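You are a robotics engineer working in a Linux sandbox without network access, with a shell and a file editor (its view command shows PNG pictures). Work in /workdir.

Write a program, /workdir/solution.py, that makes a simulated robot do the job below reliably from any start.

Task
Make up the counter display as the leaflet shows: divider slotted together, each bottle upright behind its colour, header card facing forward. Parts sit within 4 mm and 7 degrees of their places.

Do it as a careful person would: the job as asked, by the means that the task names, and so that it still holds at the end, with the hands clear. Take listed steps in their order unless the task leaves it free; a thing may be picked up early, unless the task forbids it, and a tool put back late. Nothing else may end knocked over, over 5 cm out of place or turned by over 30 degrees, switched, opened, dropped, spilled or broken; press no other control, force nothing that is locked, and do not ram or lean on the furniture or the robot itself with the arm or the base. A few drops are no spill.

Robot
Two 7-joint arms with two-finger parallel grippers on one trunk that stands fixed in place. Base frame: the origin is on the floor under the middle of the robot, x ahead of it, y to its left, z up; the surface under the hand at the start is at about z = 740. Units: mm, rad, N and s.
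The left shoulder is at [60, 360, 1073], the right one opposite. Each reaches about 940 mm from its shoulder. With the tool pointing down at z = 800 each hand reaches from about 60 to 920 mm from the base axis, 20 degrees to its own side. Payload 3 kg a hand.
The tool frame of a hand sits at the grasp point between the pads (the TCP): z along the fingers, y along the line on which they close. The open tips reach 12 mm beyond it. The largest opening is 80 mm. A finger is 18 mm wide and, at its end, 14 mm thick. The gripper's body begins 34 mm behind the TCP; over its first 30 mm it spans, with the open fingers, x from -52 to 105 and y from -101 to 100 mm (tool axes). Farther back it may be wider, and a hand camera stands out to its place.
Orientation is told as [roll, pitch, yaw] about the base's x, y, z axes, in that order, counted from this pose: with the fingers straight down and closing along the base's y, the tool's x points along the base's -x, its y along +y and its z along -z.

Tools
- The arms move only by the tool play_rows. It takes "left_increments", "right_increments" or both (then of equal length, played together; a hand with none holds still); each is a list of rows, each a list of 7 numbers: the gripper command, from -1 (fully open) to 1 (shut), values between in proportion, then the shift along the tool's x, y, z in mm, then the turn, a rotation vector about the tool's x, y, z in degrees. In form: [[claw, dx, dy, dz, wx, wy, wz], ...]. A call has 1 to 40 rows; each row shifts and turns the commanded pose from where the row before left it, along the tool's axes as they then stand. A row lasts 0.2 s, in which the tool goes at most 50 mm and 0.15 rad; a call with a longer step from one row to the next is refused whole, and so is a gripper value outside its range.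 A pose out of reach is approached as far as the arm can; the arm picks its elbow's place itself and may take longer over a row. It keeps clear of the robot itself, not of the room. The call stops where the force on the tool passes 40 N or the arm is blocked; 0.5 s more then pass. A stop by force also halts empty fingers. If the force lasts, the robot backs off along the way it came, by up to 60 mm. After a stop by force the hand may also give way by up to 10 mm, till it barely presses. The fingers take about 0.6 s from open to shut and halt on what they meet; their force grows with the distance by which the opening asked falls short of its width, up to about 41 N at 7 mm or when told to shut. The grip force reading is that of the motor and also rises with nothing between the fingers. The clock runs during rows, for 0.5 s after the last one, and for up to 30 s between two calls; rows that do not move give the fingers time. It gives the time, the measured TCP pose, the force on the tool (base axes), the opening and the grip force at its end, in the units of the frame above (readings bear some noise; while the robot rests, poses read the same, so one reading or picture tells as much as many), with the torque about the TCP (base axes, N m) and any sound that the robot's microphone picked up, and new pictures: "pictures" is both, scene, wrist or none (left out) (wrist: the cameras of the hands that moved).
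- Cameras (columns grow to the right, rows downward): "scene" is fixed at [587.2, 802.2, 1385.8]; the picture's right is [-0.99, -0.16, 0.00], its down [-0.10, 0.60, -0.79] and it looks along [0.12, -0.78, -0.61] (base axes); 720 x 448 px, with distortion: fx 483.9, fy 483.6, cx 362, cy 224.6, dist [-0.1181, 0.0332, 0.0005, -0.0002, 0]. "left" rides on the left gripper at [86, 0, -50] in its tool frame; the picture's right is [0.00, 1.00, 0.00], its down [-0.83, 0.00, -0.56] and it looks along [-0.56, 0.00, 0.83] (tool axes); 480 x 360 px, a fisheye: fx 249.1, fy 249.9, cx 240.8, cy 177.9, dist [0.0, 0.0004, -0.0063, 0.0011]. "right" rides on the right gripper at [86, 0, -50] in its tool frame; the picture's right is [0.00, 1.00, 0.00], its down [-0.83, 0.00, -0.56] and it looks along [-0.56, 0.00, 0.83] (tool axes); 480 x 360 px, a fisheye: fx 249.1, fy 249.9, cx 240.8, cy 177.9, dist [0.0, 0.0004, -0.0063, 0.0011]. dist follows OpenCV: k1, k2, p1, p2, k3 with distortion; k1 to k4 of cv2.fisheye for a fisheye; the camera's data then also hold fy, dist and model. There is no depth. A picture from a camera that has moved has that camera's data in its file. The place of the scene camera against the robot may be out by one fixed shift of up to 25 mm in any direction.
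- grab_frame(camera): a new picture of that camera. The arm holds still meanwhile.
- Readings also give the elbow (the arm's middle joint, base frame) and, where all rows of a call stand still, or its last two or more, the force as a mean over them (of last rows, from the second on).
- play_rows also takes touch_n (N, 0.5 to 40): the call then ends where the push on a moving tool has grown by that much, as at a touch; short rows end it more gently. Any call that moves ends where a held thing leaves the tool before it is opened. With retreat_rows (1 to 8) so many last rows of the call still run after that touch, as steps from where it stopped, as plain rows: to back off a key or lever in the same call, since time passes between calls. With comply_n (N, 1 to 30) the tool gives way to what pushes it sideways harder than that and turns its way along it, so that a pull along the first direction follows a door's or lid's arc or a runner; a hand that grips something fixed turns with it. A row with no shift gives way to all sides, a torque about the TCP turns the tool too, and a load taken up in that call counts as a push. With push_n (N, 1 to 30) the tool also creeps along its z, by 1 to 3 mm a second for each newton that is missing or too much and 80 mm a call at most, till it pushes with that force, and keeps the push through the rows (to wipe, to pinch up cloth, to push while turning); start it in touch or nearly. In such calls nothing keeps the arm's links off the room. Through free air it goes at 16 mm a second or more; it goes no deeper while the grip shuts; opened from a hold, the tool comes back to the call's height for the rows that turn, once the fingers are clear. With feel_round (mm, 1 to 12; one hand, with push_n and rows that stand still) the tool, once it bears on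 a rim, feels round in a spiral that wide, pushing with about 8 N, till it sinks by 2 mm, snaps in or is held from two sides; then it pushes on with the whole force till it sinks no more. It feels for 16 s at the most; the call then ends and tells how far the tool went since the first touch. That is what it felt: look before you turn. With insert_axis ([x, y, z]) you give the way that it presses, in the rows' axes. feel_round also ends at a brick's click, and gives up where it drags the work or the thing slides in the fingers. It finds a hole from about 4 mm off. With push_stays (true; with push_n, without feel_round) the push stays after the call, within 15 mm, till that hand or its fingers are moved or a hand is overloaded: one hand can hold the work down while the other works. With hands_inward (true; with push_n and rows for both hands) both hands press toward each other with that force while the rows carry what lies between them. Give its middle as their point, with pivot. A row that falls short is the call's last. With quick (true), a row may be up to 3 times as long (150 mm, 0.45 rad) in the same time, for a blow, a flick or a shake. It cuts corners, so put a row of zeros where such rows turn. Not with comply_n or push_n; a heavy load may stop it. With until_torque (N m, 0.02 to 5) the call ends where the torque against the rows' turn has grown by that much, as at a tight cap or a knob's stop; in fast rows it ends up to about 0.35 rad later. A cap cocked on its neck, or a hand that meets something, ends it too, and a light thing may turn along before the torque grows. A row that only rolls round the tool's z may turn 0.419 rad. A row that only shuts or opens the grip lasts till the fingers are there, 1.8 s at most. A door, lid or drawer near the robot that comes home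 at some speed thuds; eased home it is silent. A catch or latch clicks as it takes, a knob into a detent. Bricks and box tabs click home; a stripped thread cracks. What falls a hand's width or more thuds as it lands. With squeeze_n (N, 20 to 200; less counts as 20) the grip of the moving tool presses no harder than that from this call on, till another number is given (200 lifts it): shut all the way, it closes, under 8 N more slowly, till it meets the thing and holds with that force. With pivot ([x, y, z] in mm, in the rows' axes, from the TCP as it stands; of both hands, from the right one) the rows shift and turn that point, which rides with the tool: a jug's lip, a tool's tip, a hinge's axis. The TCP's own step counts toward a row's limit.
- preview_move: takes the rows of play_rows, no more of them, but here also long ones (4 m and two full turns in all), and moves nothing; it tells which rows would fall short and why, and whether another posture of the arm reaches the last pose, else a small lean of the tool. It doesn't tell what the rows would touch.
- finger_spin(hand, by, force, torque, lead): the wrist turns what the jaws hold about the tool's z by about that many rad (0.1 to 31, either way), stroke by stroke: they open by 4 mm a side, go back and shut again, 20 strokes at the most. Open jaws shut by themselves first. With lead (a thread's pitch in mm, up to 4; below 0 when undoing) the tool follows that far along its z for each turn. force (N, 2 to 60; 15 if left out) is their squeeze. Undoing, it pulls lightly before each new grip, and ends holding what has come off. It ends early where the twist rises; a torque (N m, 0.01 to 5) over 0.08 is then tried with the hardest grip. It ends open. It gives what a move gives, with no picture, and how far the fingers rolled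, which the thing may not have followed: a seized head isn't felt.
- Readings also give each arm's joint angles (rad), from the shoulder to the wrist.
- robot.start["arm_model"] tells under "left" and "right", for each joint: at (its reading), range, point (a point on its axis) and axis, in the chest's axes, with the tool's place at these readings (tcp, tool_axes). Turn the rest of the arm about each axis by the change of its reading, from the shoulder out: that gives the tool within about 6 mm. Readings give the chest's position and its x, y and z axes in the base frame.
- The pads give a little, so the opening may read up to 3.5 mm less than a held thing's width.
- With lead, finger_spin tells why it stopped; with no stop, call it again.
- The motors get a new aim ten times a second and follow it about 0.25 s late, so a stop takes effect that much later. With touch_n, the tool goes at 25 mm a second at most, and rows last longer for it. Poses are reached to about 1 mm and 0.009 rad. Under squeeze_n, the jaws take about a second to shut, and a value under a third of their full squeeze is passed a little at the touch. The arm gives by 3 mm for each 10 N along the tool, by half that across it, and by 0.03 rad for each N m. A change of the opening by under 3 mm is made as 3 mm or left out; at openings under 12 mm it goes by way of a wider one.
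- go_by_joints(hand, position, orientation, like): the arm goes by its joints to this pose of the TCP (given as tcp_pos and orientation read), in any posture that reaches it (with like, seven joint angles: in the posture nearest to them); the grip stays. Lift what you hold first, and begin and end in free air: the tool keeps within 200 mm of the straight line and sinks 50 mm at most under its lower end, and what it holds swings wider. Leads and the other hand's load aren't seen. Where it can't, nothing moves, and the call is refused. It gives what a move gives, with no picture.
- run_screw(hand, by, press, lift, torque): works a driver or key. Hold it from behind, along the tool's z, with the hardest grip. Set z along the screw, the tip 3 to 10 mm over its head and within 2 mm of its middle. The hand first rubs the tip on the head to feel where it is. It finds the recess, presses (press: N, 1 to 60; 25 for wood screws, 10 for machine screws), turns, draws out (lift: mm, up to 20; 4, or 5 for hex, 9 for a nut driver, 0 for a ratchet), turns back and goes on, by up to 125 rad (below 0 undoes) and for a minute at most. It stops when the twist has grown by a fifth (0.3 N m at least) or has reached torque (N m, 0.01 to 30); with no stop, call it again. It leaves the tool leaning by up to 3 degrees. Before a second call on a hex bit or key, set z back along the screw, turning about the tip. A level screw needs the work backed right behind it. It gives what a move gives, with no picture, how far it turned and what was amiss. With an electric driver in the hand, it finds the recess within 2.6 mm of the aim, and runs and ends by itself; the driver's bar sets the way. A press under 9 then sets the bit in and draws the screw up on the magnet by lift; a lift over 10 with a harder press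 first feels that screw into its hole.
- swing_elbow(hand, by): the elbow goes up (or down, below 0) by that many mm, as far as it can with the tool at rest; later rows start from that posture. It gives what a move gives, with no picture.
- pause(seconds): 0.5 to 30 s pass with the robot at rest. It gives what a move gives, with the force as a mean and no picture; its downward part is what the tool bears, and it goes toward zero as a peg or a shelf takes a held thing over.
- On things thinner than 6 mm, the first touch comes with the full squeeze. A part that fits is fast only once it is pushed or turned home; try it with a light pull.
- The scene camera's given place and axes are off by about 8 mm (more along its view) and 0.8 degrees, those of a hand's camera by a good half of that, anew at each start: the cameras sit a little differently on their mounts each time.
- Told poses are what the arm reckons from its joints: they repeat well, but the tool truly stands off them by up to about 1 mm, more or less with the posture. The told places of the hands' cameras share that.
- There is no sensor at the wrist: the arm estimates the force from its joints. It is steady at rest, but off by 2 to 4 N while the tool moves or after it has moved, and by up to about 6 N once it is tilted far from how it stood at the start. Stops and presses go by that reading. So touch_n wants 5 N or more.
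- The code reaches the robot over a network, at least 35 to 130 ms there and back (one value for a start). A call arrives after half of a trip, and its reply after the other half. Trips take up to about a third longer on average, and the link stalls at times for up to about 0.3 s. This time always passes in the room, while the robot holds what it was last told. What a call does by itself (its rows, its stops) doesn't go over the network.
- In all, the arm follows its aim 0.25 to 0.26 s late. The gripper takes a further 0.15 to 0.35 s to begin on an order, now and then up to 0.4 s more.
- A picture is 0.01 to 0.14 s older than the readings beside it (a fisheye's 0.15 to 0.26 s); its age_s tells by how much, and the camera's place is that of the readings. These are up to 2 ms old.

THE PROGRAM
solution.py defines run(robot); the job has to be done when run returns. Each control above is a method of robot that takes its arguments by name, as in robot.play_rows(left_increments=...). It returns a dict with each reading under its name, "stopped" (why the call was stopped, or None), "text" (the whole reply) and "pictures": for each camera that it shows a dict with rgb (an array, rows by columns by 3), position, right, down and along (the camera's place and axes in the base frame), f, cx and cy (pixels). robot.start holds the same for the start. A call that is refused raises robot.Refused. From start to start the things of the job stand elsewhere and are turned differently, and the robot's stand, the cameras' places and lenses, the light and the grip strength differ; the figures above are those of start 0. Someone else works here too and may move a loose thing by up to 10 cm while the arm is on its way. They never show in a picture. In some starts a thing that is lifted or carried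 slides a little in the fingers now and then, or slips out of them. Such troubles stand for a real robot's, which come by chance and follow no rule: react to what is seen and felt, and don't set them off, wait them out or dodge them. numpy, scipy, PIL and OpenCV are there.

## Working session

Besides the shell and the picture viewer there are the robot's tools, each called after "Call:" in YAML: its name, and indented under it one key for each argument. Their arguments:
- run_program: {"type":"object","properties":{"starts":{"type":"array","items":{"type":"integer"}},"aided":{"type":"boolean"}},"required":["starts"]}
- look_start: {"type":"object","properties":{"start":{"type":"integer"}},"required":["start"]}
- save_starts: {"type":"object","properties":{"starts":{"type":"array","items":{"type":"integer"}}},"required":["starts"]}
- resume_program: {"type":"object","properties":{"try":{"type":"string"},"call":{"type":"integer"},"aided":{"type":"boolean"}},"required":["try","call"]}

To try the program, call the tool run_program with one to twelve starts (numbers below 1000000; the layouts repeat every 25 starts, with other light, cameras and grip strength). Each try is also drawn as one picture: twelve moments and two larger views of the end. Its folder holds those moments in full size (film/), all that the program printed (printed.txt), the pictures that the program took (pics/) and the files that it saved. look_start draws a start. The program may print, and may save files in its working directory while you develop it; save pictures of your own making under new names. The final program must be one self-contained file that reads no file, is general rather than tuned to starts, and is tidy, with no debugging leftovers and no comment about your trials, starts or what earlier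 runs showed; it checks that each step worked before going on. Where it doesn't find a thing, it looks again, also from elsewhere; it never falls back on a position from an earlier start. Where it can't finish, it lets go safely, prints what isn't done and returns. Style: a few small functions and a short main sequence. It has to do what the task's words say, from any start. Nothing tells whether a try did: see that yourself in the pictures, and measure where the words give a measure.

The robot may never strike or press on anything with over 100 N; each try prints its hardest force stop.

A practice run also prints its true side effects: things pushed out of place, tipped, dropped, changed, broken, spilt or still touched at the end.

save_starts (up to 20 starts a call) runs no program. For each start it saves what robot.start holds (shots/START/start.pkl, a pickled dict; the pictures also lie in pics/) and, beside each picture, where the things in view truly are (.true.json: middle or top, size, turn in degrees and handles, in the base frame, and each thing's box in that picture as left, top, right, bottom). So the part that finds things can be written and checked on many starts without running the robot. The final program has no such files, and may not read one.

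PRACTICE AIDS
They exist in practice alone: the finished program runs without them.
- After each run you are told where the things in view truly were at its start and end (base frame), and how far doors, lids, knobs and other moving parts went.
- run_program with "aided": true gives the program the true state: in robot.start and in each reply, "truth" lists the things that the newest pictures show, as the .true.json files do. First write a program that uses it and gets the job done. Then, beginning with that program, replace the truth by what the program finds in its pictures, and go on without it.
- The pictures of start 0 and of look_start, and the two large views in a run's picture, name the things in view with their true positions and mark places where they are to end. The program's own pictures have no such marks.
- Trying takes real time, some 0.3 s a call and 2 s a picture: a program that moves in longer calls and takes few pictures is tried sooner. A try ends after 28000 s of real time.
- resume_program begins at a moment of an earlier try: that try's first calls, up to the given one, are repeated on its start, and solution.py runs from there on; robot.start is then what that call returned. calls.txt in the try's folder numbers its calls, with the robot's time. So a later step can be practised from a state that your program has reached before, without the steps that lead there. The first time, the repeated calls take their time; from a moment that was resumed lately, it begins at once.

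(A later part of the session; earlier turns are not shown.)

Call:
run_program:
  starts: [240,241,242,243,244,245,246,247,248,249,250,251]

```text
start 240: the program ran to its end; ended at 752 s after 537 calls; force stops 0; side effects: none; picture: runs/064_start240/film.png
truly, at the start (base frame, mm): counter box middle [606.0, -11.0, 771.0], turned -138.0 degrees; long divider strip middle [769.0, 160.0, 777.0], turned -99.0 degrees; short divider strip middle [606.0, 186.0, 777.0], turned -99.0 degrees; short divider strip middle [660.0, 177.0, 777.0], turned -99.0 degrees; short divider strip middle [714.0, 169.0, 777.0], turned -99.0 degrees; header card middle [821.0, 152.0, 833.0], turned -99.0 degrees; blue display bottle middle [591.0, -266.0, 797.0], turned -118.0 degrees; white display bottle middle [600.0, -389.0, 797.0], turned -5.0 degrees; pink display bottle middle [522.0, -358.0, 797.0], turned -64.0 degrees; orange display bottle middle [771.0, -181.0, 797.0], turned -106.0 degrees; blue display bottle middle [590.0, -474.0, 797.0], turned -92.0 degrees; white display bottle middle [704.0, -173.0, 797.0], turned -104.0 degrees; orange display bottle middle [823.0, -336.0, 797.0], turned -122.0 degrees; pink display bottle middle [818.0, -484.0, 797.0], turned -44.0 degrees; strip stand middle [714.0, 169.0, 752.0], turned -99.0 degrees; purple display bottle middle [675.0, -382.0, 797.0], turned -67.0 degrees
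truly, at the end (base frame, mm): counter box middle [608.0, -17.0, 771.0], turned -141.0 degrees; long divider strip middle [606.0, -15.0, 773.0], turned -141.0 degrees; short divider strip middle [605.0, -15.0, 773.0], turned -50.0 degrees; short divider strip middle [640.0, 14.0, 773.0], turned -49.0 degrees; short divider strip middle [571.0, -43.0, 773.0], turned -50.0 degrees; header card middle [635.0, -52.0, 829.0], turned -141.0 degrees; blue display bottle middle [568.0, -76.0, 801.0], turned -134.0 degrees; white display bottle middle [609.0, 17.0, 801.0], turned -12.0 degrees; pink display bottle middle [673.0, 10.0, 801.0], turned -70.0 degrees; orange display bottle middle [602.0, -47.0, 801.0], turned -126.0 degrees; blue display bottle middle [539.0, -41.0, 801.0], turned -86.0 degrees; white display bottle middle [639.0, -18.0, 801.0], turned -126.0 degrees; orange display bottle middle [574.0, -11.0, 801.0], turned -129.0 degrees; pink display bottle middle [643.0, 44.0, 801.0], turned -41.0 degrees; purple display bottle middle [675.0, -382.0, 797.0], turned -67.0 degrees
The display is made up.

start 241: the program ran to its end; ended at 876 s after 578 calls; force stops 0; side effects: none; picture: runs/064_start241/film.png
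truly, at the start (base frame, mm): counter box middle [669.0, -39.0, 771.0], turned -93.0 degrees; long divider strip middle [796.0, 205.0, 777.0], turned -121.0 degrees; short divider strip middle [654.0, 289.0, 777.0], turned -121.0 degrees; short divider strip middle [702.0, 261.0, 777.0], turned -121.0 degrees; short divider strip middle [749.0, 233.0, 777.0], turned -121.0 degrees; header card middle [842.0, 178.0, 833.0], turned -121.0 degrees; blue display bottle middle [703.0, -223.0, 797.0], turned -151.0 degrees; white display bottle middle [606.0, -370.0, 797.0], turned -103.0 degrees; pink display bottle middle [615.0, -471.0, 797.0], turned -88.0 degrees; orange display bottle middle [658.0, -294.0, 797.0], turned -74.0 degrees; blue display bottle middle [695.0, -479.0, 797.0], turned -96.0 degrees; white display bottle middle [853.0, -218.0, 797.0], turned -86.0 degrees; orange display bottle middle [808.0, -367.0, 797.0], turned 124.0 degrees; pink display bottle middle [796.0, -498.0, 797.0], turned -99.0 degrees; strip stand middle [749.0, 233.0, 752.0], turned -121.0 degrees
truly, at the end (base frame, mm): counter box middle [668.0, -42.0, 771.0], turned -90.0 degrees; long divider strip middle [664.0, -41.0, 773.0], turned -91.0 degrees; short divider strip middle [664.0, -41.0, 773.0], turned -1.0 degrees; short divider strip middle [665.0, 4.0, 773.0], turned -1.0 degrees; short divider strip middle [663.0, -86.0, 773.0], turned -1.0 degrees; header card middle [712.0, -43.0, 829.0], turned -90.0 degrees; blue display bottle middle [686.0, -110.0, 801.0], turned 152.0 degrees; white display bottle middle [642.0, -19.0, 801.0], turned -147.0 degrees; pink display bottle middle [688.0, 26.0, 801.0], turned -122.0 degrees; orange display bottle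 middle [686.0, -64.0, 801.0], turned -126.0 degrees; blue display bottle middle [642.0, -111.0, 801.0], turned -130.0 degrees; white display bottle middle [687.0, -20.0, 801.0], turned -142.0 degrees; orange display bottle middle [641.0, -64.0, 801.0], turned 78.0 degrees; pink display bottle middle [641.0, 27.0, 801.0], turned -133.0 degrees; purple display bottle middle [675.0, -382.0, 797.0], turned -67.0 degrees
The display is made up.

start 242: the program ran to its end; ended at 834 s after 565 calls; force stops 0; side effects: none; picture: runs/064_start242/film.png
truly, at the start (base frame, mm): counter box middle [667.0, -54.0, 771.0], turned 157.0 degrees; long divider strip middle [762.0, 183.0, 777.0], turned -100.0 degrees; short divider strip middle [599.0, 210.0, 777.0], turned -100.0 degrees; short divider strip middle [653.0, 201.0, 777.0], turned -100.0 degrees; short divider strip middle [707.0, 192.0, 777.0], turned -100.0 degrees; header card middle [814.0, 174.0, 833.0], turned -100.0 degrees; blue display bottle middle [585.0, -187.0, 797.0], turned -123.0 degrees; white display bottle middle [585.0, -302.0, 797.0], turned -67.0 degrees; pink display bottle middle [646.0, -407.0, 797.0], turned 65.0 degrees; orange display bottle middle [702.0, -185.0, 797.0], turned -122.0 degrees; blue display bottle middle [652.0, -274.0, 797.0], turned -83.0 degrees; white display bottle middle [820.0, -113.0, 797.0], turned -62.0 degrees; orange display bottle middle [818.0, -197.0, 797.0], turned 94.0 degrees; pink display bottle middle [842.0, -325.0, 797.0], turned -24.0 degrees; purple display bottle middle [725.0, -282.0, 797.0], turned -67.0 degrees; strip stand middle [707.0, 192.0, 752.0], turned -100.0 degrees
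truly, at the end (base frame, mm): counter box middle [627.0, -18.0, 771.0], turned 158.0 degrees; long divider strip middle [629.0, -14.0, 773.0], turned 158.0 degrees; short divider strip middle [628.0, -14.0, 773.0], turned -112.0 degrees; short divider strip middle [671.0, -32.0, 773.0], turned -111.0 degrees; short divider strip middle [586.0, 2.0, 773.0], turned -111.0 degrees; header card middle [610.0, -58.0, 829.0], turned 158.0 degrees; blue display bottle middle [557.0, -11.0, 801.0], turned 62.0 degrees; white display bottle middle [658.0, -1.0, 801.0], turned 130.0 degrees; pink display bottle middle [700.0, -19.0, 801.0], turned -88.0 degrees; orange display bottle middle [599.0, -28.0, 801.0], turned 67.0 degrees; blue display bottle middle [574.0, 32.0, 801.0], turned 111.0 degrees; white display bottle middle [643.0, -44.0, 801.0], turned 124.0 degrees; orange display bottle middle [617.0, 15.0, 801.0], turned -75.0 degrees; pink display bottle middle [683.0, -61.0, 801.0], turned 176.0 degrees
The display is made up.

start 243: the program ran to its end; ended at 930 s after 645 calls; force stops 0; side effects: none; picture: runs/064_start243/film.png
truly, at the start (base frame, mm): counter box middle [782.0, 11.0, 771.0], turned -24.0 degrees; long divider strip middle [836.0, 267.0, 777.0], turned -82.0 degrees; short divider strip middle [673.0, 246.0, 777.0], turned -82.0 degrees; short divider strip middle [727.0, 253.0, 777.0], turned -82.0 degrees; short divider strip middle [782.0, 260.0, 777.0], turned -82.0 degrees; header card middle [889.0, 274.0, 833.0], turned -82.0 degrees; blue display bottle middle [620.0, -146.0, 797.0], turned -117.0 degrees; white display bottle middle [598.0, -327.0, 797.0], turned 13.0 degrees; pink display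 bottle middle [759.0, -483.0, 797.0], turned -88.0 degrees; orange display bottle middle [809.0, -131.0, 797.0], turned -72.0 degrees; blue display bottle middle [609.0, -411.0, 797.0], turned 14.0 degrees; white display bottle middle [914.0, -121.0, 797.0], turned -114.0 degrees; orange display bottle middle [849.0, -275.0, 797.0], turned -96.0 degrees; pink display bottle middle [929.0, -372.0, 797.0], turned -42.0 degrees; purple display bottle middle [725.0, -332.0, 797.0], turned -67.0 degrees; strip stand middle [782.0, 260.0, 752.0], turned -82.0 degrees
truly, at the end (base frame, mm): counter box middle [678.0, 10.0, 771.0], turned -25.0 degrees; long divider strip middle [676.0, 7.0, 773.0], turned 155.0 degrees; short divider strip middle [677.0, 7.0, 773.0], turned 65.0 degrees; short divider strip middle [635.0, 25.0, 773.0], turned 66.0 degrees; short divider strip middle [717.0, -12.0, 773.0], turned 64.0 degrees; header card middle [698.0, 51.0, 829.0], turned -25.0 degrees; blue display bottle middle [747.0, 0.0, 801.0], turned -117.0 degrees; white display bottle middle [647.0, -4.0, 801.0], turned 29.0 degrees; pink display bottle middle [605.0, 15.0, 801.0], turned -58.0 degrees; orange display bottle middle [707.0, 18.0, 801.0], turned -69.0 degrees; blue display bottle middle [729.0, -42.0, 801.0], turned 39.0 degrees; white display bottle middle [666.0, 37.0, 801.0], turned -110.0 degrees; orange display bottle middle [687.0, -23.0, 801.0], turned -82.0 degrees; pink display bottle middle [624.0, 57.0, 801.0], turned -21.0 degrees
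The display is made up.

start 244: the program ran to its end; ended at 855 s after 570 calls; force stops 0; side effects: none; picture: runs/064_start244/film.png
truly, at the start (base frame, mm): counter box middle [779.0, -81.0, 771.0], turned 48.0 degrees; long divider strip middle [750.0, 144.0, 777.0], turned -86.0 degrees; short divider strip middle [586.0, 131.0, 777.0], turned -86.0 degrees; short divider strip middle [640.0, 136.0, 777.0], turned -86.0 degrees; short divider strip middle [695.0, 140.0, 777.0], turned -86.0 degrees; header card middle [803.0, 148.0, 833.0], turned -86.0 degrees; blue display bottle middle [637.0, -163.0, 797.0], turned -118.0 degrees; white display bottle middle [552.0, -368.0, 797.0], turned -107.0 degrees; pink display bottle middle [558.0, -469.0, 797.0], turned -128.0 degrees; orange display bottle middle [632.0, -262.0, 797.0], turned -126.0 degrees; blue display bottle middle [669.0, -529.0, 797.0], turned -120.0 degrees; white display bottle middle [777.0, -243.0, 797.0], turned -104.0 degrees; orange display bottle middle [749.0, -315.0, 797.0], turned -114.0 degrees; pink display bottle middle [794.0, -429.0, 797.0], turned -55.0 degrees; strip stand middle [695.0, 140.0, 752.0], turned -86.0 degrees; purple display bottle middle [675.0, -382.0, 797.0], turned -67.0 degrees
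truly, at the end (base frame, mm): counter box middle [670.0, -36.0, 771.0], turned -11.0 degrees; long divider strip middle [670.0, -39.0, 773.0], turned 170.0 degrees; short divider strip middle [670.0, -39.0, 773.0], turned -101.0 degrees; short divider strip middle [625.0, -31.0, 773.0], turned -100.0 degrees; short divider strip middle [714.0, -47.0, 773.0], turned 80.0 degrees; header card middle [679.0, 9.0, 829.0], turned -11.0 degrees; blue display bottle middle [741.0, -29.0, 801.0], turned -103.0 degrees; white display bottle middle [644.0, -57.0, 801.0], turned -72.0 degrees; pink display bottle middle [599.0, -49.0, 801.0], turned -81.0 degrees; orange display bottle middle [697.0, -21.0, 801.0], turned -102.0 degrees; blue display bottle middle [732.0, -74.0, 801.0], turned -70.0 degrees; white display bottle middle [653.0, -13.0, 801.0], turned -78.0 degrees; orange display bottle middle [689.0, -65.0, 801.0], turned -83.0 degrees; pink display bottle middle [608.0, -5.0, 801.0], turned -15.0 degrees; purple display bottle middle [675.0, -382.0, 797.0], turned -67.0 degrees
The display is made up.

start 245: the program ran to its end; ended at 752 s after 537 calls; force stops 0; side effects: none; picture: runs/064_start245/film.png
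truly, at the start (base frame, mm): counter box middle [692.0, -89.0, 771.0], turned -105.0 degrees; long divider strip middle [724.0, 258.0, 777.0], turned -65.0 degrees; short divider strip middle [575.0, 188.0, 777.0], turned -65.0 degrees; short divider strip middle [625.0, 211.0, 777.0], turned -65.0 degrees; short divider strip middle [674.0, 235.0, 777.0], turned -65.0 degrees; header card middle [773.0, 280.0, 833.0], turned -65.0 degrees; blue display bottle middle [528.0, -254.0, 797.0], turned -104.0 degrees; white display bottle middle [561.0, -337.0, 797.0], turned 89.0 degrees; pink display bottle middle [489.0, -401.0, 797.0], turned -86.0 degrees; orange display bottle middle [621.0, -268.0, 797.0], turned -100.0 degrees; blue display bottle middle [620.0, -401.0, 797.0], turned -106.0 degrees; white display bottle middle [766.0, -250.0, 797.0], turned -69.0 degrees; orange display bottle middle [784.0, -315.0, 797.0], turned -81.0 degrees; pink display bottle middle [762.0, -446.0, 797.0], turned -93.0 degrees; purple display bottle middle [625.0, -332.0, 797.0], turned -67.0 degrees; strip stand middle [674.0, 235.0, 752.0], turned -65.0 degrees
truly, at the end (base frame, mm): counter box middle [657.0, -61.0, 771.0], turned -103.0 degrees; long divider strip middle [653.0, -60.0, 773.0], turned -103.0 degrees; short divider strip middle [653.0, -60.0, 773.0], turned -12.0 degrees; short divider strip middle [663.0, -16.0, 773.0], turned -14.0 degrees; short divider strip middle [643.0, -104.0, 773.0], turned -14.0 degrees; header card middle [699.0, -72.0, 829.0], turned -103.0 degrees; blue display bottle middle [661.0, -132.0, 801.0], turned -175.0 degrees; white display bottle middle [635.0, -33.0, 801.0], turned 28.0 degrees; pink display bottle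 middle [690.0, 1.0, 801.0], turned -139.0 degrees; orange display bottle middle [671.0, -88.0, 801.0], turned -167.0 degrees; blue display bottle middle [617.0, -122.0, 801.0], turned -160.0 degrees; white display bottle middle [681.0, -43.0, 801.0], turned -136.0 degrees; orange display bottle middle [627.0, -77.0, 801.0], turned -143.0 degrees; pink display bottle middle [647.0, 11.0, 801.0], turned -144.0 degrees; purple display bottle middle [625.0, -332.0, 797.0], turned -67.0 degrees
The display is made up.

start 246: the program ran to its end; ended at 867 s after 561 calls; force stops 0; side effects: none; picture: runs/064_start246/film.png
truly, at the start (base frame, mm): counter box middle [608.0, 54.0, 771.0], turned 175.0 degrees; long divider strip middle [769.0, 325.0, 777.0], turned -105.0 degrees; short divider strip middle [610.0, 368.0, 777.0], turned -105.0 degrees; short divider strip middle [663.0, 354.0, 777.0], turned -105.0 degrees; short divider strip middle [716.0, 340.0, 777.0], turned -105.0 degrees; header card middle [821.0, 312.0, 833.0], turned -105.0 degrees; blue display bottle middle [629.0, -109.0, 797.0], turned -100.0 degrees; white display bottle middle [493.0, -185.0, 797.0], turned -81.0 degrees; pink display bottle middle [550.0, -408.0, 797.0], turned -25.0 degrees; orange display bottle middle [727.0, -63.0, 797.0], turned 91.0 degrees; blue display bottle middle [650.0, -415.0, 797.0], turned -113.0 degrees; white display bottle middle [670.0, -183.0, 797.0], turned -56.0 degrees; orange display bottle middle [819.0, -257.0, 797.0], turned -130.0 degrees; pink display bottle middle [702.0, -327.0, 797.0], turned 104.0 degrees; purple display bottle middle [625.0, -282.0, 797.0], turned -67.0 degrees; strip stand middle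 [716.0, 340.0, 752.0], turned -105.0 degrees
truly, at the end (base frame, mm): counter box middle [604.0, 55.0, 771.0], turned 174.0 degrees; long divider strip middle [604.0, 59.0, 773.0], turned 174.0 degrees; short divider strip middle [604.0, 59.0, 773.0], turned -96.0 degrees; short divider strip middle [649.0, 54.0, 773.0], turned -96.0 degrees; header card middle [599.0, 12.0, 829.0], turned 174.0 degrees; blue display bottle middle [535.0, 43.0, 801.0], turned 95.0 degrees; white display bottle middle [628.0, 80.0, 801.0], turned 116.0 degrees; pink display bottle middle [673.0, 74.0, 801.0], turned -160.0 degrees; orange display bottle middle [580.0, 38.0, 801.0], turned -73.0 degrees; blue display bottle middle [539.0, 88.0, 801.0], turned 113.0 degrees; white display bottle middle [624.0, 34.0, 801.0], turned 144.0 degrees; orange display bottle middle [585.0, 83.0, 801.0], turned 81.0 degrees; pink display bottle middle [669.0, 29.0, 801.0], turned -39.0 degrees; purple display bottle middle [625.0, -282.0, 797.0], turned -67.0 degrees
The display is made up.

start 247: the program ran to its end; ended at 898 s after 604 calls; force stops 0; side effects: none; picture: runs/064_start247/film.png
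truly, at the start (base frame, mm): counter box middle [690.0, 91.0, 771.0], turned 95.0 degrees; long divider strip middle [635.0, 319.0, 777.0], turned -89.0 degrees; short divider strip middle [470.0, 316.0, 777.0], turned -89.0 degrees; short divider strip middle [525.0, 317.0, 777.0], turned -89.0 degrees; short divider strip middle [580.0, 318.0, 777.0], turned -89.0 degrees; header card middle [689.0, 320.0, 833.0], turned -89.0 degrees; blue display bottle middle [497.0, -98.0, 797.0], turned -142.0 degrees; white display bottle middle [481.0, -187.0, 797.0], turned -88.0 degrees; pink display bottle middle [555.0, -316.0, 797.0], turned -59.0 degrees; orange display bottle middle [569.0, -88.0, 797.0], turned -115.0 degrees; blue display bottle middle [553.0, -241.0, 797.0], turned -100.0 degrees; white display bottle middle [637.0, -209.0, 797.0], turned -67.0 degrees; orange display bottle middle [782.0, -274.0, 797.0], turned -37.0 degrees; pink display bottle middle [727.0, -405.0, 797.0], turned -75.0 degrees; strip stand middle [580.0, 318.0, 752.0], turned -89.0 degrees; purple display bottle middle [625.0, -282.0, 797.0], turned -67.0 degrees
truly, at the end (base frame, mm): counter box middle [652.0, 81.0, 771.0], turned 141.0 degrees; long divider strip middle [655.0, 83.0, 773.0], turned 141.0 degrees; short divider strip middle [654.0, 84.0, 773.0], turned -130.0 degrees; short divider strip middle [689.0, 55.0, 773.0], turned -130.0 degrees; short divider strip middle [619.0, 112.0, 773.0], turned -129.0 degrees; header card middle [622.0, 46.0, 829.0], turned 141.0 degrees; blue display bottle middle [587.0, 109.0, 801.0], turned 174.0 degrees; white display bottle middle [686.0, 86.0, 801.0], turned 75.0 degrees; pink display bottle middle [691.0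, 23.0, 801.0], turned 122.0 degrees; orange display bottle middle [621.0, 80.0, 801.0], turned 41.0 degrees; blue display bottle middle [614.0, 145.0, 801.0], turned 70.0 degrees; white display bottle middle [658.0, 52.0, 801.0], turned 104.0 degrees; orange display bottle middle [652.0, 116.0, 801.0], turned 142.0 degrees; pink display bottle middle [721.0, 58.0, 801.0], turned 114.0 degrees; strip stand middle [578.0, 318.0, 752.0], turned -89.0 degrees; purple display bottle middle [625.0, -282.0, 797.0], turned -67.0 degrees
The display is made up.

start 248: the program ran to its end; ended at 234 s after 158 calls; force stops 0; side effects: none; picture: runs/064_start248/film.png
truly, at the start (base frame, mm): counter box middle [671.0, 78.0, 771.0], turned -82.0 degrees; long divider strip middle [781.0, 248.0, 777.0], turned -89.0 degrees; short divider strip middle [616.0, 244.0, 777.0], turned -89.0 degrees; short divider strip middle [671.0, 245.0, 777.0], turned -89.0 degrees; short divider strip middle [726.0, 246.0, 777.0], turned -89.0 degrees; header card middle [834.0, 249.0, 833.0], turned -89.0 degrees; blue display bottle middle [623.0, -258.0, 797.0], turned -102.0 degrees; white display bottle middle [625.0, -332.0, 797.0], turned -75.0 degrees; pink display bottle middle [618.0, -442.0, 797.0], turned -68.0 degrees; orange display bottle middle [707.0, -125.0, 797.0], turned -120.0 degrees; blue display bottle middle [740.0, -412.0, 797.0], turned -82.0 degrees; white display bottle middle [840.0, -184.0, 797.0], turned 122.0 degrees; orange display bottle middle [824.0, -258.0, 797.0], turned 15.0 degrees; pink display bottle middle [867.0, -325.0, 797.0], turned -80.0 degrees; strip stand middle [726.0, 246.0, 752.0], turned -89.0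 degrees; purple display bottle middle [725.0, -332.0, 797.0], turned -67.0 degrees
truly, at the end (base frame, mm): counter box middle [662.0, 68.0, 771.0], turned -67.0 degrees; long divider strip middle [612.0, 329.0, 769.0], turned 177.0 degrees; short divider strip middle [600.0, 243.0, 777.0], turned -88.0 degrees; short divider strip middle [655.0, 245.0, 777.0], turned -88.0 degrees; short divider strip middle [710.0, 246.0, 777.0], turned -88.0 degrees; header card middle [817.0, 335.0, 830.0], turned -88.0 degrees; blue display bottle middle [623.0, -258.0, 797.0], turned -102.0 degrees; white display bottle middle [625.0, -332.0, 797.0], turned -75.0 degrees; pink display bottle middle [618.0, -442.0, 797.0], turned -68.0 degrees; orange display bottle middle [707.0, -125.0, 797.0], turned -120.0 degrees; blue display bottle middle [740.0, -412.0, 797.0], turned -82.0 degrees; white display bottle middle [840.0, -184.0, 797.0], turned 122.0 degrees; orange display bottle middle [824.0, -258.0, 797.0], turned 15.0 degrees; pink display bottle middle [867.0, -325.0, 797.0], turned -80.0 degrees
Stopped: there is no open spot that both arms reach.
Not in the display: the short strip 1, the short strip 2, the short strip 3, the long strip, the header, 8 of the bottles.

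start 249: the program ran to its end; ended at 1214 s after 789 calls; force stops 0; side effects: none; picture: runs/064_start249/film.png
truly, at the start (base frame, mm): counter box middle [750.0, -43.0, 771.0], turned -140.0 degrees; long divider strip middle [744.0, 243.0, 777.0], turned -105.0 degrees; short divider strip middle [585.0, 285.0, 777.0], turned -105.0 degrees; short divider strip middle [638.0, 271.0, 777.0], turned -105.0 degrees; short divider strip middle [691.0, 257.0, 777.0], turned -105.0 degrees; header card middle [796.0, 229.0, 833.0], turned -105.0 degrees; blue display bottle middle [582.0, -176.0, 797.0], turned -133.0 degrees; white display bottle middle [489.0, -272.0, 797.0], turned -101.0 degrees; pink display bottle middle [559.0, -299.0, 797.0], turned -107.0 degrees; orange display bottle middle [629.0, -255.0, 797.0], turned -110.0 degrees; blue display bottle middle [642.0, -434.0, 797.0], turned -85.0 degrees; white display bottle middle [797.0, -258.0, 797.0], turned -99.0 degrees; orange display bottle middle [689.0, -345.0, 797.0], turned -98.0 degrees; pink display bottle middle [841.0, -370.0, 797.0], turned -154.0 degrees; purple display bottle middle [625.0, -332.0, 797.0], turned -67.0 degrees; strip stand middle [691.0, 257.0, 752.0], turned -105.0 degrees
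truly, at the end (base frame, mm): counter box middle [697.0, -17.0, 771.0], turned -97.0 degrees; long divider strip middle [694.0, -17.0, 773.0], turned -97.0 degrees; short divider strip middle [694.0, -17.0, 773.0], turned -6.0 degrees; short divider strip middle [699.0, 28.0, 773.0], turned -6.0 degrees; short divider strip middle [688.0, -62.0, 773.0], turned -6.0 degrees; header card middle [654.0, 325.0, 761.0], turned -60.0 degrees; blue display bottle middle [708.0, -87.0, 801.0], turned 156.0 degrees; white display bottle middle [675.0, 8.0, 801.0], turned 156.0 degrees; pink display bottle middle [725.0, 47.0, 801.0], turned -166.0 degrees; orange display bottle middle [714.0, -43.0, 801.0], turned -173.0 degrees; blue display bottle middle [664.0, -82.0, 801.0], turned -130.0 degrees; white display bottle middle [718.0, 4.0, 801.0], turned -159.0 degrees; orange display bottle middle [669.0, -37.0, 801.0], turned -152.0 degrees; pink display bottle middle [679.0, 53.0, 801.0], turned 159.0 degrees; purple display bottle middle [625.0, -332.0, 797.0], turned -67.0 degrees
Stopped: the stand is not in sight.
Not in the display: the header.

start 250: the program ran to its end; ended at 986 s after 640 calls; force stops 0; side effects: none; picture: runs/064_start250/film.png
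truly, at the start (base frame, mm): counter box middle [808.0, 113.0, 771.0], turned -12.0 degrees; long divider strip middle [765.0, 358.0, 777.0], turned -76.0 degrees; short divider strip middle [605.0, 318.0, 777.0], turned -76.0 degrees; short divider strip middle [659.0, 332.0, 777.0], turned -76.0 degrees; short divider strip middle [712.0, 345.0, 777.0], turned -76.0 degrees; header card middle [817.0, 371.0, 833.0], turned -76.0 degrees; blue display bottle middle [670.0, -41.0, 797.0], turned -144.0 degrees; white display bottle middle [588.0, -137.0, 797.0], turned -75.0 degrees; pink display bottle middle [623.0, -311.0, 797.0], turned -90.0 degrees; orange display bottle middle [734.0, -136.0, 797.0], turned -116.0 degrees; blue display bottle middle [740.0, -295.0, 797.0], turned -93.0 degrees; white display bottle middle [889.0, -102.0, 797.0], turned -61.0 degrees; orange display bottle middle [860.0, -213.0, 797.0], turned -103.0 degrees; pink display bottle middle [904.0, -302.0, 797.0], turned -80.0 degrees; purple display bottle middle [725.0, -232.0, 797.0], turned -67.0 degrees; strip stand middle [712.0, 345.0, 752.0], turned -76.0 degrees
truly, at the end (base frame, mm): counter box middle [649.0, 103.0, 771.0], turned -42.0 degrees; long divider strip middle [646.0, 100.0, 773.0], turned 138.0 degrees; short divider strip middle [647.0, 100.0, 773.0], turned 48.0 degrees; short divider strip middle [613.0, 131.0, 773.0], turned 49.0 degrees; short divider strip middle [680.0, 70.0, 773.0], turned 49.0 degrees; header card middle [679.0, 135.0, 829.0], turned -42.0 degrees; blue display bottle middle [711.0, 72.0, 801.0], turned -169.0 degrees; white display bottle middle [645.0, 133.0, 801.0], turned -98.0 degrees; pink display bottle middle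 [611.0, 162.0, 801.0], turned -92.0 degrees; orange display bottle middle [680.0, 102.0, 801.0], turned -132.0 degrees; blue display bottle middle [682.0, 37.0, 801.0], turned -96.0 degrees; white display bottle middle [615.0, 99.0, 801.0], turned -102.0 degrees; orange display bottle middle [650.0, 68.0, 801.0], turned -111.0 degrees; pink display bottle middle [580.0, 128.0, 801.0], turned -81.0 degrees
The display is made up.

start 251: the program ran to its end; ended at 833 s after 573 calls; force stops 0; side effects: none; picture: runs/064_start251/film.png
truly, at the start (base frame, mm): counter box middle [808.0, 72.0, 771.0], turned -19.0 degrees; long divider strip middle [784.0, 254.0, 777.0], turned -75.0 degrees; short divider strip middle [624.0, 211.0, 777.0], turned -75.0 degrees; short divider strip middle [677.0, 225.0, 777.0], turned -75.0 degrees; short divider strip middle [731.0, 240.0, 777.0], turned -75.0 degrees; header card middle [835.0, 268.0, 833.0], turned -75.0 degrees; blue display bottle middle [764.0, -75.0, 797.0], turned 147.0 degrees; white display bottle middle [656.0, -202.0, 797.0], turned -86.0 degrees; pink display bottle middle [565.0, -374.0, 797.0], turned -99.0 degrees; orange display bottle middle [670.0, -98.0, 797.0], turned -97.0 degrees; blue display bottle middle [693.0, -419.0, 797.0], turned -62.0 degrees; white display bottle middle [846.0, -209.0, 797.0], turned -87.0 degrees; orange display bottle middle [733.0, -186.0, 797.0], turned -128.0 degrees; pink display bottle middle [887.0, -395.0, 797.0], turned -47.0 degrees; purple display bottle middle [725.0, -282.0, 797.0], turned -67.0 degrees; strip stand middle [731.0, 240.0, 752.0], turned -75.0 degrees
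truly, at the end (base frame, mm): counter box middle [645.0, 61.0, 771.0], turned -20.0 degrees; long divider strip middle [644.0, 58.0, 773.0], turned 160.0 degrees; short divider strip middle [645.0, 57.0, 773.0], turned 71.0 degrees; short divider strip middle [602.0, 73.0, 773.0], turned 70.0 degrees; short divider strip middle [687.0, 42.0, 773.0], turned 72.0 degrees; header card middle [662.0, 104.0, 829.0], turned -20.0 degrees; blue display bottle middle [716.0, 56.0, 801.0], turned 150.0 degrees; white display bottle middle [631.0, 87.0, 801.0], turned -76.0 degrees; pink display bottle middle [588.0, 102.0, 801.0], turned -72.0 degrees; orange display bottle middle [673.0, 72.0, 801.0], turned -95.0 degrees; blue display bottle middle [701.0, 12.0, 801.0], turned -31.0 degrees; white display bottle middle [616.0, 45.0, 801.0], turned -74.0 degrees; orange display bottle middle [659.0, 28.0, 801.0], turned -117.0 degrees; pink display bottle middle [572.0, 59.0, 801.0], turned -19.0 degrees
The display is made up.
```

```bash
cd /workdir; grep -e SETBACK -e STOPPED -e MISSED -e Error -e "from side" -e " edge " runs/064*/log.txt | cut -c9-150; W=170 ./lg 064_start248 95 160 | head -60
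```

```text
_start240/log.txt:59 edge 472.00
_start241/log.txt:59 edge 471.00
_start242/log.txt:59 edge 521.00
_start243/log.txt:59 edge 520.00
_start244/log.txt:59 edge 472.00
_start244/log.txt:78 SETBACK a grip missed
_start244/log.txt:92 SETBACK the box is not where it was
_start244/log.txt:116 SETBACK the box is not where it was
_start245/log.txt:59 edge 421.00
_start246/log.txt:59 edge 421.00
_start247/log.txt:59 edge 420.07
_start247/log.txt:295 SETBACK something slipped out of the right hand
_start247/log.txt:363 SETBACK a bottle doesn't go in
_start248/log.txt:59 edge 521.00
_start248/log.txt:152 STOPPED there is no open spot that both arms reach
_start249/log.txt:59 edge 421.00
_start249/log.txt:242 SETBACK something slipped out of the left hand
_start249/log.txt:327 SETBACK something slipped out of the right hand
_start249/log.txt:416 SETBACK the long strip doesn't stand
_start249/log.txt:424 from side [0.1 -12.8 0.7] 1.88 near [-0.1 -12.8 0.6] 1.87
_start249/log.txt:435 from side [0.7 -0.6 0.3] 1.92 near [0.4 -0.7 0.5] 1.91
_start249/log.txt:642 SETBACK something slipped out of the right hand
_start249/log.txt:767 from side [-1.4 -0.1 -0.3] 1.98 near [-1.4 -0.1 -0.4] 1.98
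_start249/log.txt:768 SETBACK something slipped out of the left hand
_start249/log.txt:788 STOPPED the stand is not in sight
_start250/log.txt:59 edge 521.00
_start250/log.txt:242 from side [12.8 -21.4 -62.8] 1.86 near [11.6 -1.7 -0.9] 0.92
_start250/log.txt:250 from side [-13.4 -18.1 -8.9] 1.80 near [15.9 -23.0 -62.0] 0.80
_start250/log.txt:261 from side [1.7 1.0 1.1] 1.81 near [1.6 0.9 1.1] 1.82
_start250/log.txt:464 SETBACK a bottle doesn't go in
_start251/log.txt:59 edge 521.00
96 confirm stand [727.0 246.9 -88.7] moved [0.4 0.3 0.0] 0.94
107 confirm stand [708.3 247.1 -88.5] moved [-0.2 1.2 -0.1] 0.78
112 confirm box [663.2 69.3 -66.6] moved [-0.3 -0.1 0.2] 0.95
112 labels [21.6 6.8 0.04 3.8 19.9 26.3 -12.8 -21.4]
112 (pink white orange blue)
117 confirm stand [708.6 247.5 -88.4] moved [-0.4 0.3 0.2] 0.88
117 find_card header [0.9 109.5 8.0 1.8 0.0 0.0] 0.95
122 confirm stand [708.9 246.7 -88.2] moved [0.8 0.2 0.1] 0.86
132 search stand [709.2 247.5 -88.3] 0.89
137 confirm stand [709.6 248.2 -88.0] moved [-0.7 0.4 0.3] 0.79
137 find_card long strip [1.1 55.2 8.0 -0.4 0.0 -0.0] 0.87
143 confirm stand [710.0 246.9 -88.0] moved [1.3 0.3 -0.0] 0.87
149 drawn 0.87 0.23
152 confirm box [663.3 69.0 -66.7] moved [0.2 -0.0 -0.1] 0.98
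152 looks right False
152 STOPPED there is no open spot that both arms reach
152 set down [559.2 333.0 771.7 0.0 -0.3 176.9]
158 cpu 34.78
```

View /workdir/runs/064_start248/film.png

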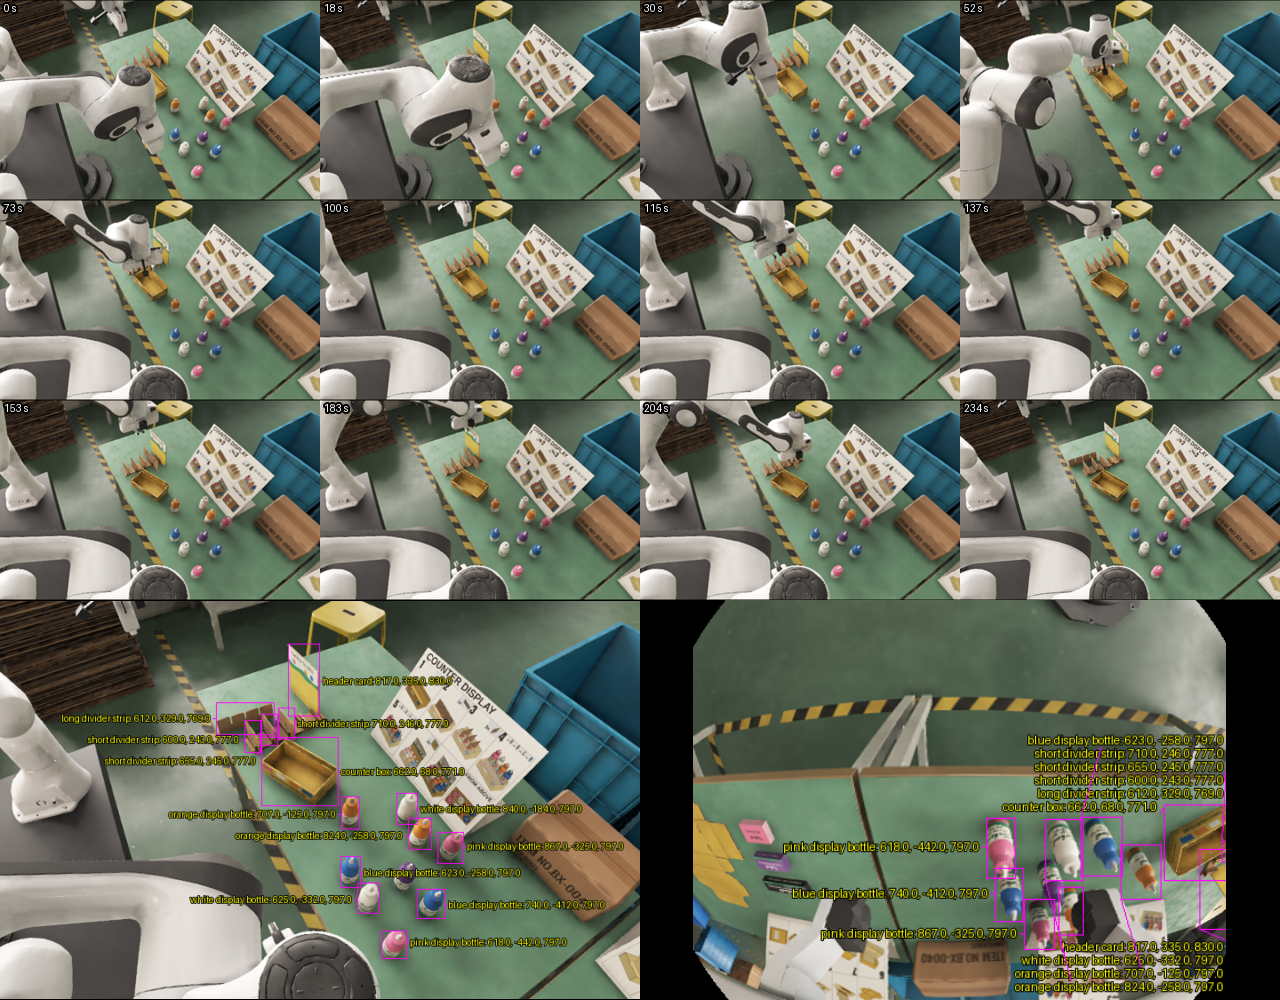

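```bash
cd /workdir; W=170 ./lg 064_start249 225 275 | head -40; echo ...; W=170 ./lg 064_start249 745 790 all| head -70
```

```text
228 confirm stand [685.9 258.5 -104.6] moved [0.6 0.0 0.0] 0.96
234 drawn 0.97 0.21
237 confirm box [692.2 -14.4 -96.7] moved [-0.2 0.2 0.1] 0.97
237 corner 0.40 -0.25 1.22 -0.59
237 looks right True
237 long [0.0 0.1 0.0 0.0 0.0 -0.0] 0.85
240 entered [3.2 9.5 47.0 -0.2 0.9 0.3]
242   l [543.7 -54.1 980.0 0.0 0.0 -65.6] e [7.7 18.2 -32.6 0.1 -0.2 7.7] g 0.00 F (0.10 1.30 -1.00) stopped in row 11 (left hand): the held thing left the tool; the comm
242 SETBACK something slipped out of the left hand
248 confirm stand [684.5 259.4 -104.5] moved [-0.5 -1.6 0.0] 0.95
248 find_card short strip 3 [10.9 -2.5 8.1 -2.5 0.0 0.0] 0.41
253 confirm stand [684.2 259.1 -104.5] moved [0.4 -0.2 0.0] 0.96
253 find_card short strip 3 [14.7 -2.3 8.0 -0.4 0.0 0.0] 0.32
258 confirm stand [684.4 259.2 -104.4] moved [-0.2 0.2 0.1] 0.96
258 find_card short strip 3 [11.8 0.2 8.0 0.5 0.0 -0.0] 0.44
274 fallen [588.9 -21.2 740.5 -90.4 0.5 24.0] 1.18
...
745   r swing [400.0 -500.0 1060.0 0.0 0.0 0.0] e [0.3 0.1 -0.1 0.2 0.1 -0.1] 
746   l swing [801.4 332.1 1030.0 0.0 0.0 -59.6] e [0.2 0.3 -0.2 0.0 0.2 -0.2] 
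748 confirm stand [684.6 258.4 -104.5] moved [0.7 0.4 0.0] 0.95
748 find_card header [-80.4 110.4 5.1 -0.3 -3.3 -0.0] 0.69
749   l [801.8 332.1 1029.8 0.0 0.2 -59.8] e [-0.3 -0.4 0.3 -0.0 -0.1 0.1] g 21.60 F (-0.70 0.60 0.20) 
750   l swing [824.8 356.5 990.0 -0.3 -3.3 -104.5] e [0.0 0.5 0.8 0.0 -0.1 -0.2] 
751   l [824.8 356.5 920.5 -0.3 -3.3 -104.5] e [0.0 -0.4 -0.1 -0.0 -0.1 -0.1] g 21.60 F (1.50 -0.30 -0.20) 
753 confirm stand [684.6 258.1 -104.7] moved [0.2 0.0 -0.2] 0.93
754   l [825.1 355.9 920.5 -0.3 -3.3 -104.7] e [-0.1 0.0 -1.0 -0.0 -0.1 0.0] g 21.60 F (1.50 0.40 -0.20) 
755   l [824.4 354.0 885.6 -0.3 -3.3 -104.7] e [-0.4 -0.7 -0.7 -0.0 -0.1 0.0] g 21.60 F (1.40 0.80 -0.30) 
756   l [824.3 354.1 885.4 -0.3 -3.3 -104.6] e [-0.2 -0.4 -0.5 0.0 -0.0 0.0] g 3.10 F (1.50 0.80 -0.60) 
757   l [823.8 354.4 909.9 0.0 -3.3 -104.7] e [0.4 -0.3 -0.4 -0.3 -0.1 0.0] g 3.10 F (2.50 1.40 -1.60) 
759 drawn 0.97 0.45
760   l [754.8 26.9 1011.3 0.0 -0.0 -96.9] e [0.7 0.7 -0.6 0.2 0.1 0.1] g 3.10 F (0.40 -0.30 1.30) 
762 confirm box [698.8 -17.3 -96.9] moved [0.1 0.4 0.0] 0.70
762 no corner 0.18 0.45
762 looks right False
763   l [719.8 461.1 980.0 0.0 0.0 -50.9] e [0.0 0.4 0.4 0.2 0.0 0.3] g 3.10 F (0.10 -0.20 -1.10) 
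764   r swing [581.2 241.1 1000.0 0.0 -30.0 49.1] e [0.3 0.1 -0.1 -0.3 0.1 0.0] 
767   r swing [400.0 -500.0 1060.0 0.0 0.0 0.0] e [0.0 -0.6 0.0 0.2 -0.2 0.2] 
767 from side [-1.4 -0.1 -0.3] 1.98 near [-1.4 -0.1 -0.4] 1.98
768   l [755.0 25.0 1012.0 0.0 0.0 -96.9] e [-283.7 -57.6 -33.0 0.2 0.3 30.5] g 0.00 F (0.40 1.40 0.90) stopped in row 7 (left hand): the held thing left the tool; the co
768 SETBACK something slipped out of the left hand
769   l [732.0 313.6 990.0 0.2 0.3 -66.4] e [0.2 -0.1 -0.4 -0.1 -0.2 0.0] g 0.00 F (2.10 0.70 -1.00) 
770   l [732.0 313.6 989.9 0.2 0.2 -66.4] e [0.2 0.0 0.0 0.1 -0.1 0.0] g 79.80 F (1.90 0.50 -1.10) 
771   l swing [802.1 330.7 1030.0 0.0 0.0 -59.7] e [-0.1 0.0 0.1 0.0 0.2 -0.0] 
773 confirm stand [684.2 258.5 -104.4] moved [-0.3 -0.5 0.2] 0.39
774   l swing [684.6 258.1 1060.0 0.0 0.0 -9.3] e [0.1 -0.0 -0.5 0.3 0.1 0.2] 
776 search stand [683.6 258.8 -104.7] 0.47
777   l swing [684.6 258.1 1060.0 0.0 0.0 40.7] e [-0.1 -0.4 0.1 0.0 0.0 0.2] 
779 search stand [684.3 259.0 -104.5] 0.53
780   l swing [684.6 258.1 1060.0 0.0 0.0 -59.3] e [0.1 -0.3 0.0 -0.2 0.1 0.1] 
782 search stand [683.7 259.1 -104.3] 0.40
783   l swing [684.6 258.1 1060.0 0.0 0.0 90.7] e [0.4 -0.1 0.0 -0.1 -0.1 0.1] 
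785 search stand [684.6 259.0 -104.6] 0.55
786   l swing [684.6 258.1 1060.0 0.0 0.0 -109.3] e [0.3 0.1 0.1 0.1 0.0 0.1] 
788 search stand [684.2 259.0 -104.3] 0.42
788 STOPPED the stand is not in sight
789   l swing [400.0 500.0 1060.0 0.0 0.0 0.0] e [-0.7 0.2 -0.1 0.1 0.0 0.0] 
789 cpu 103.96
```

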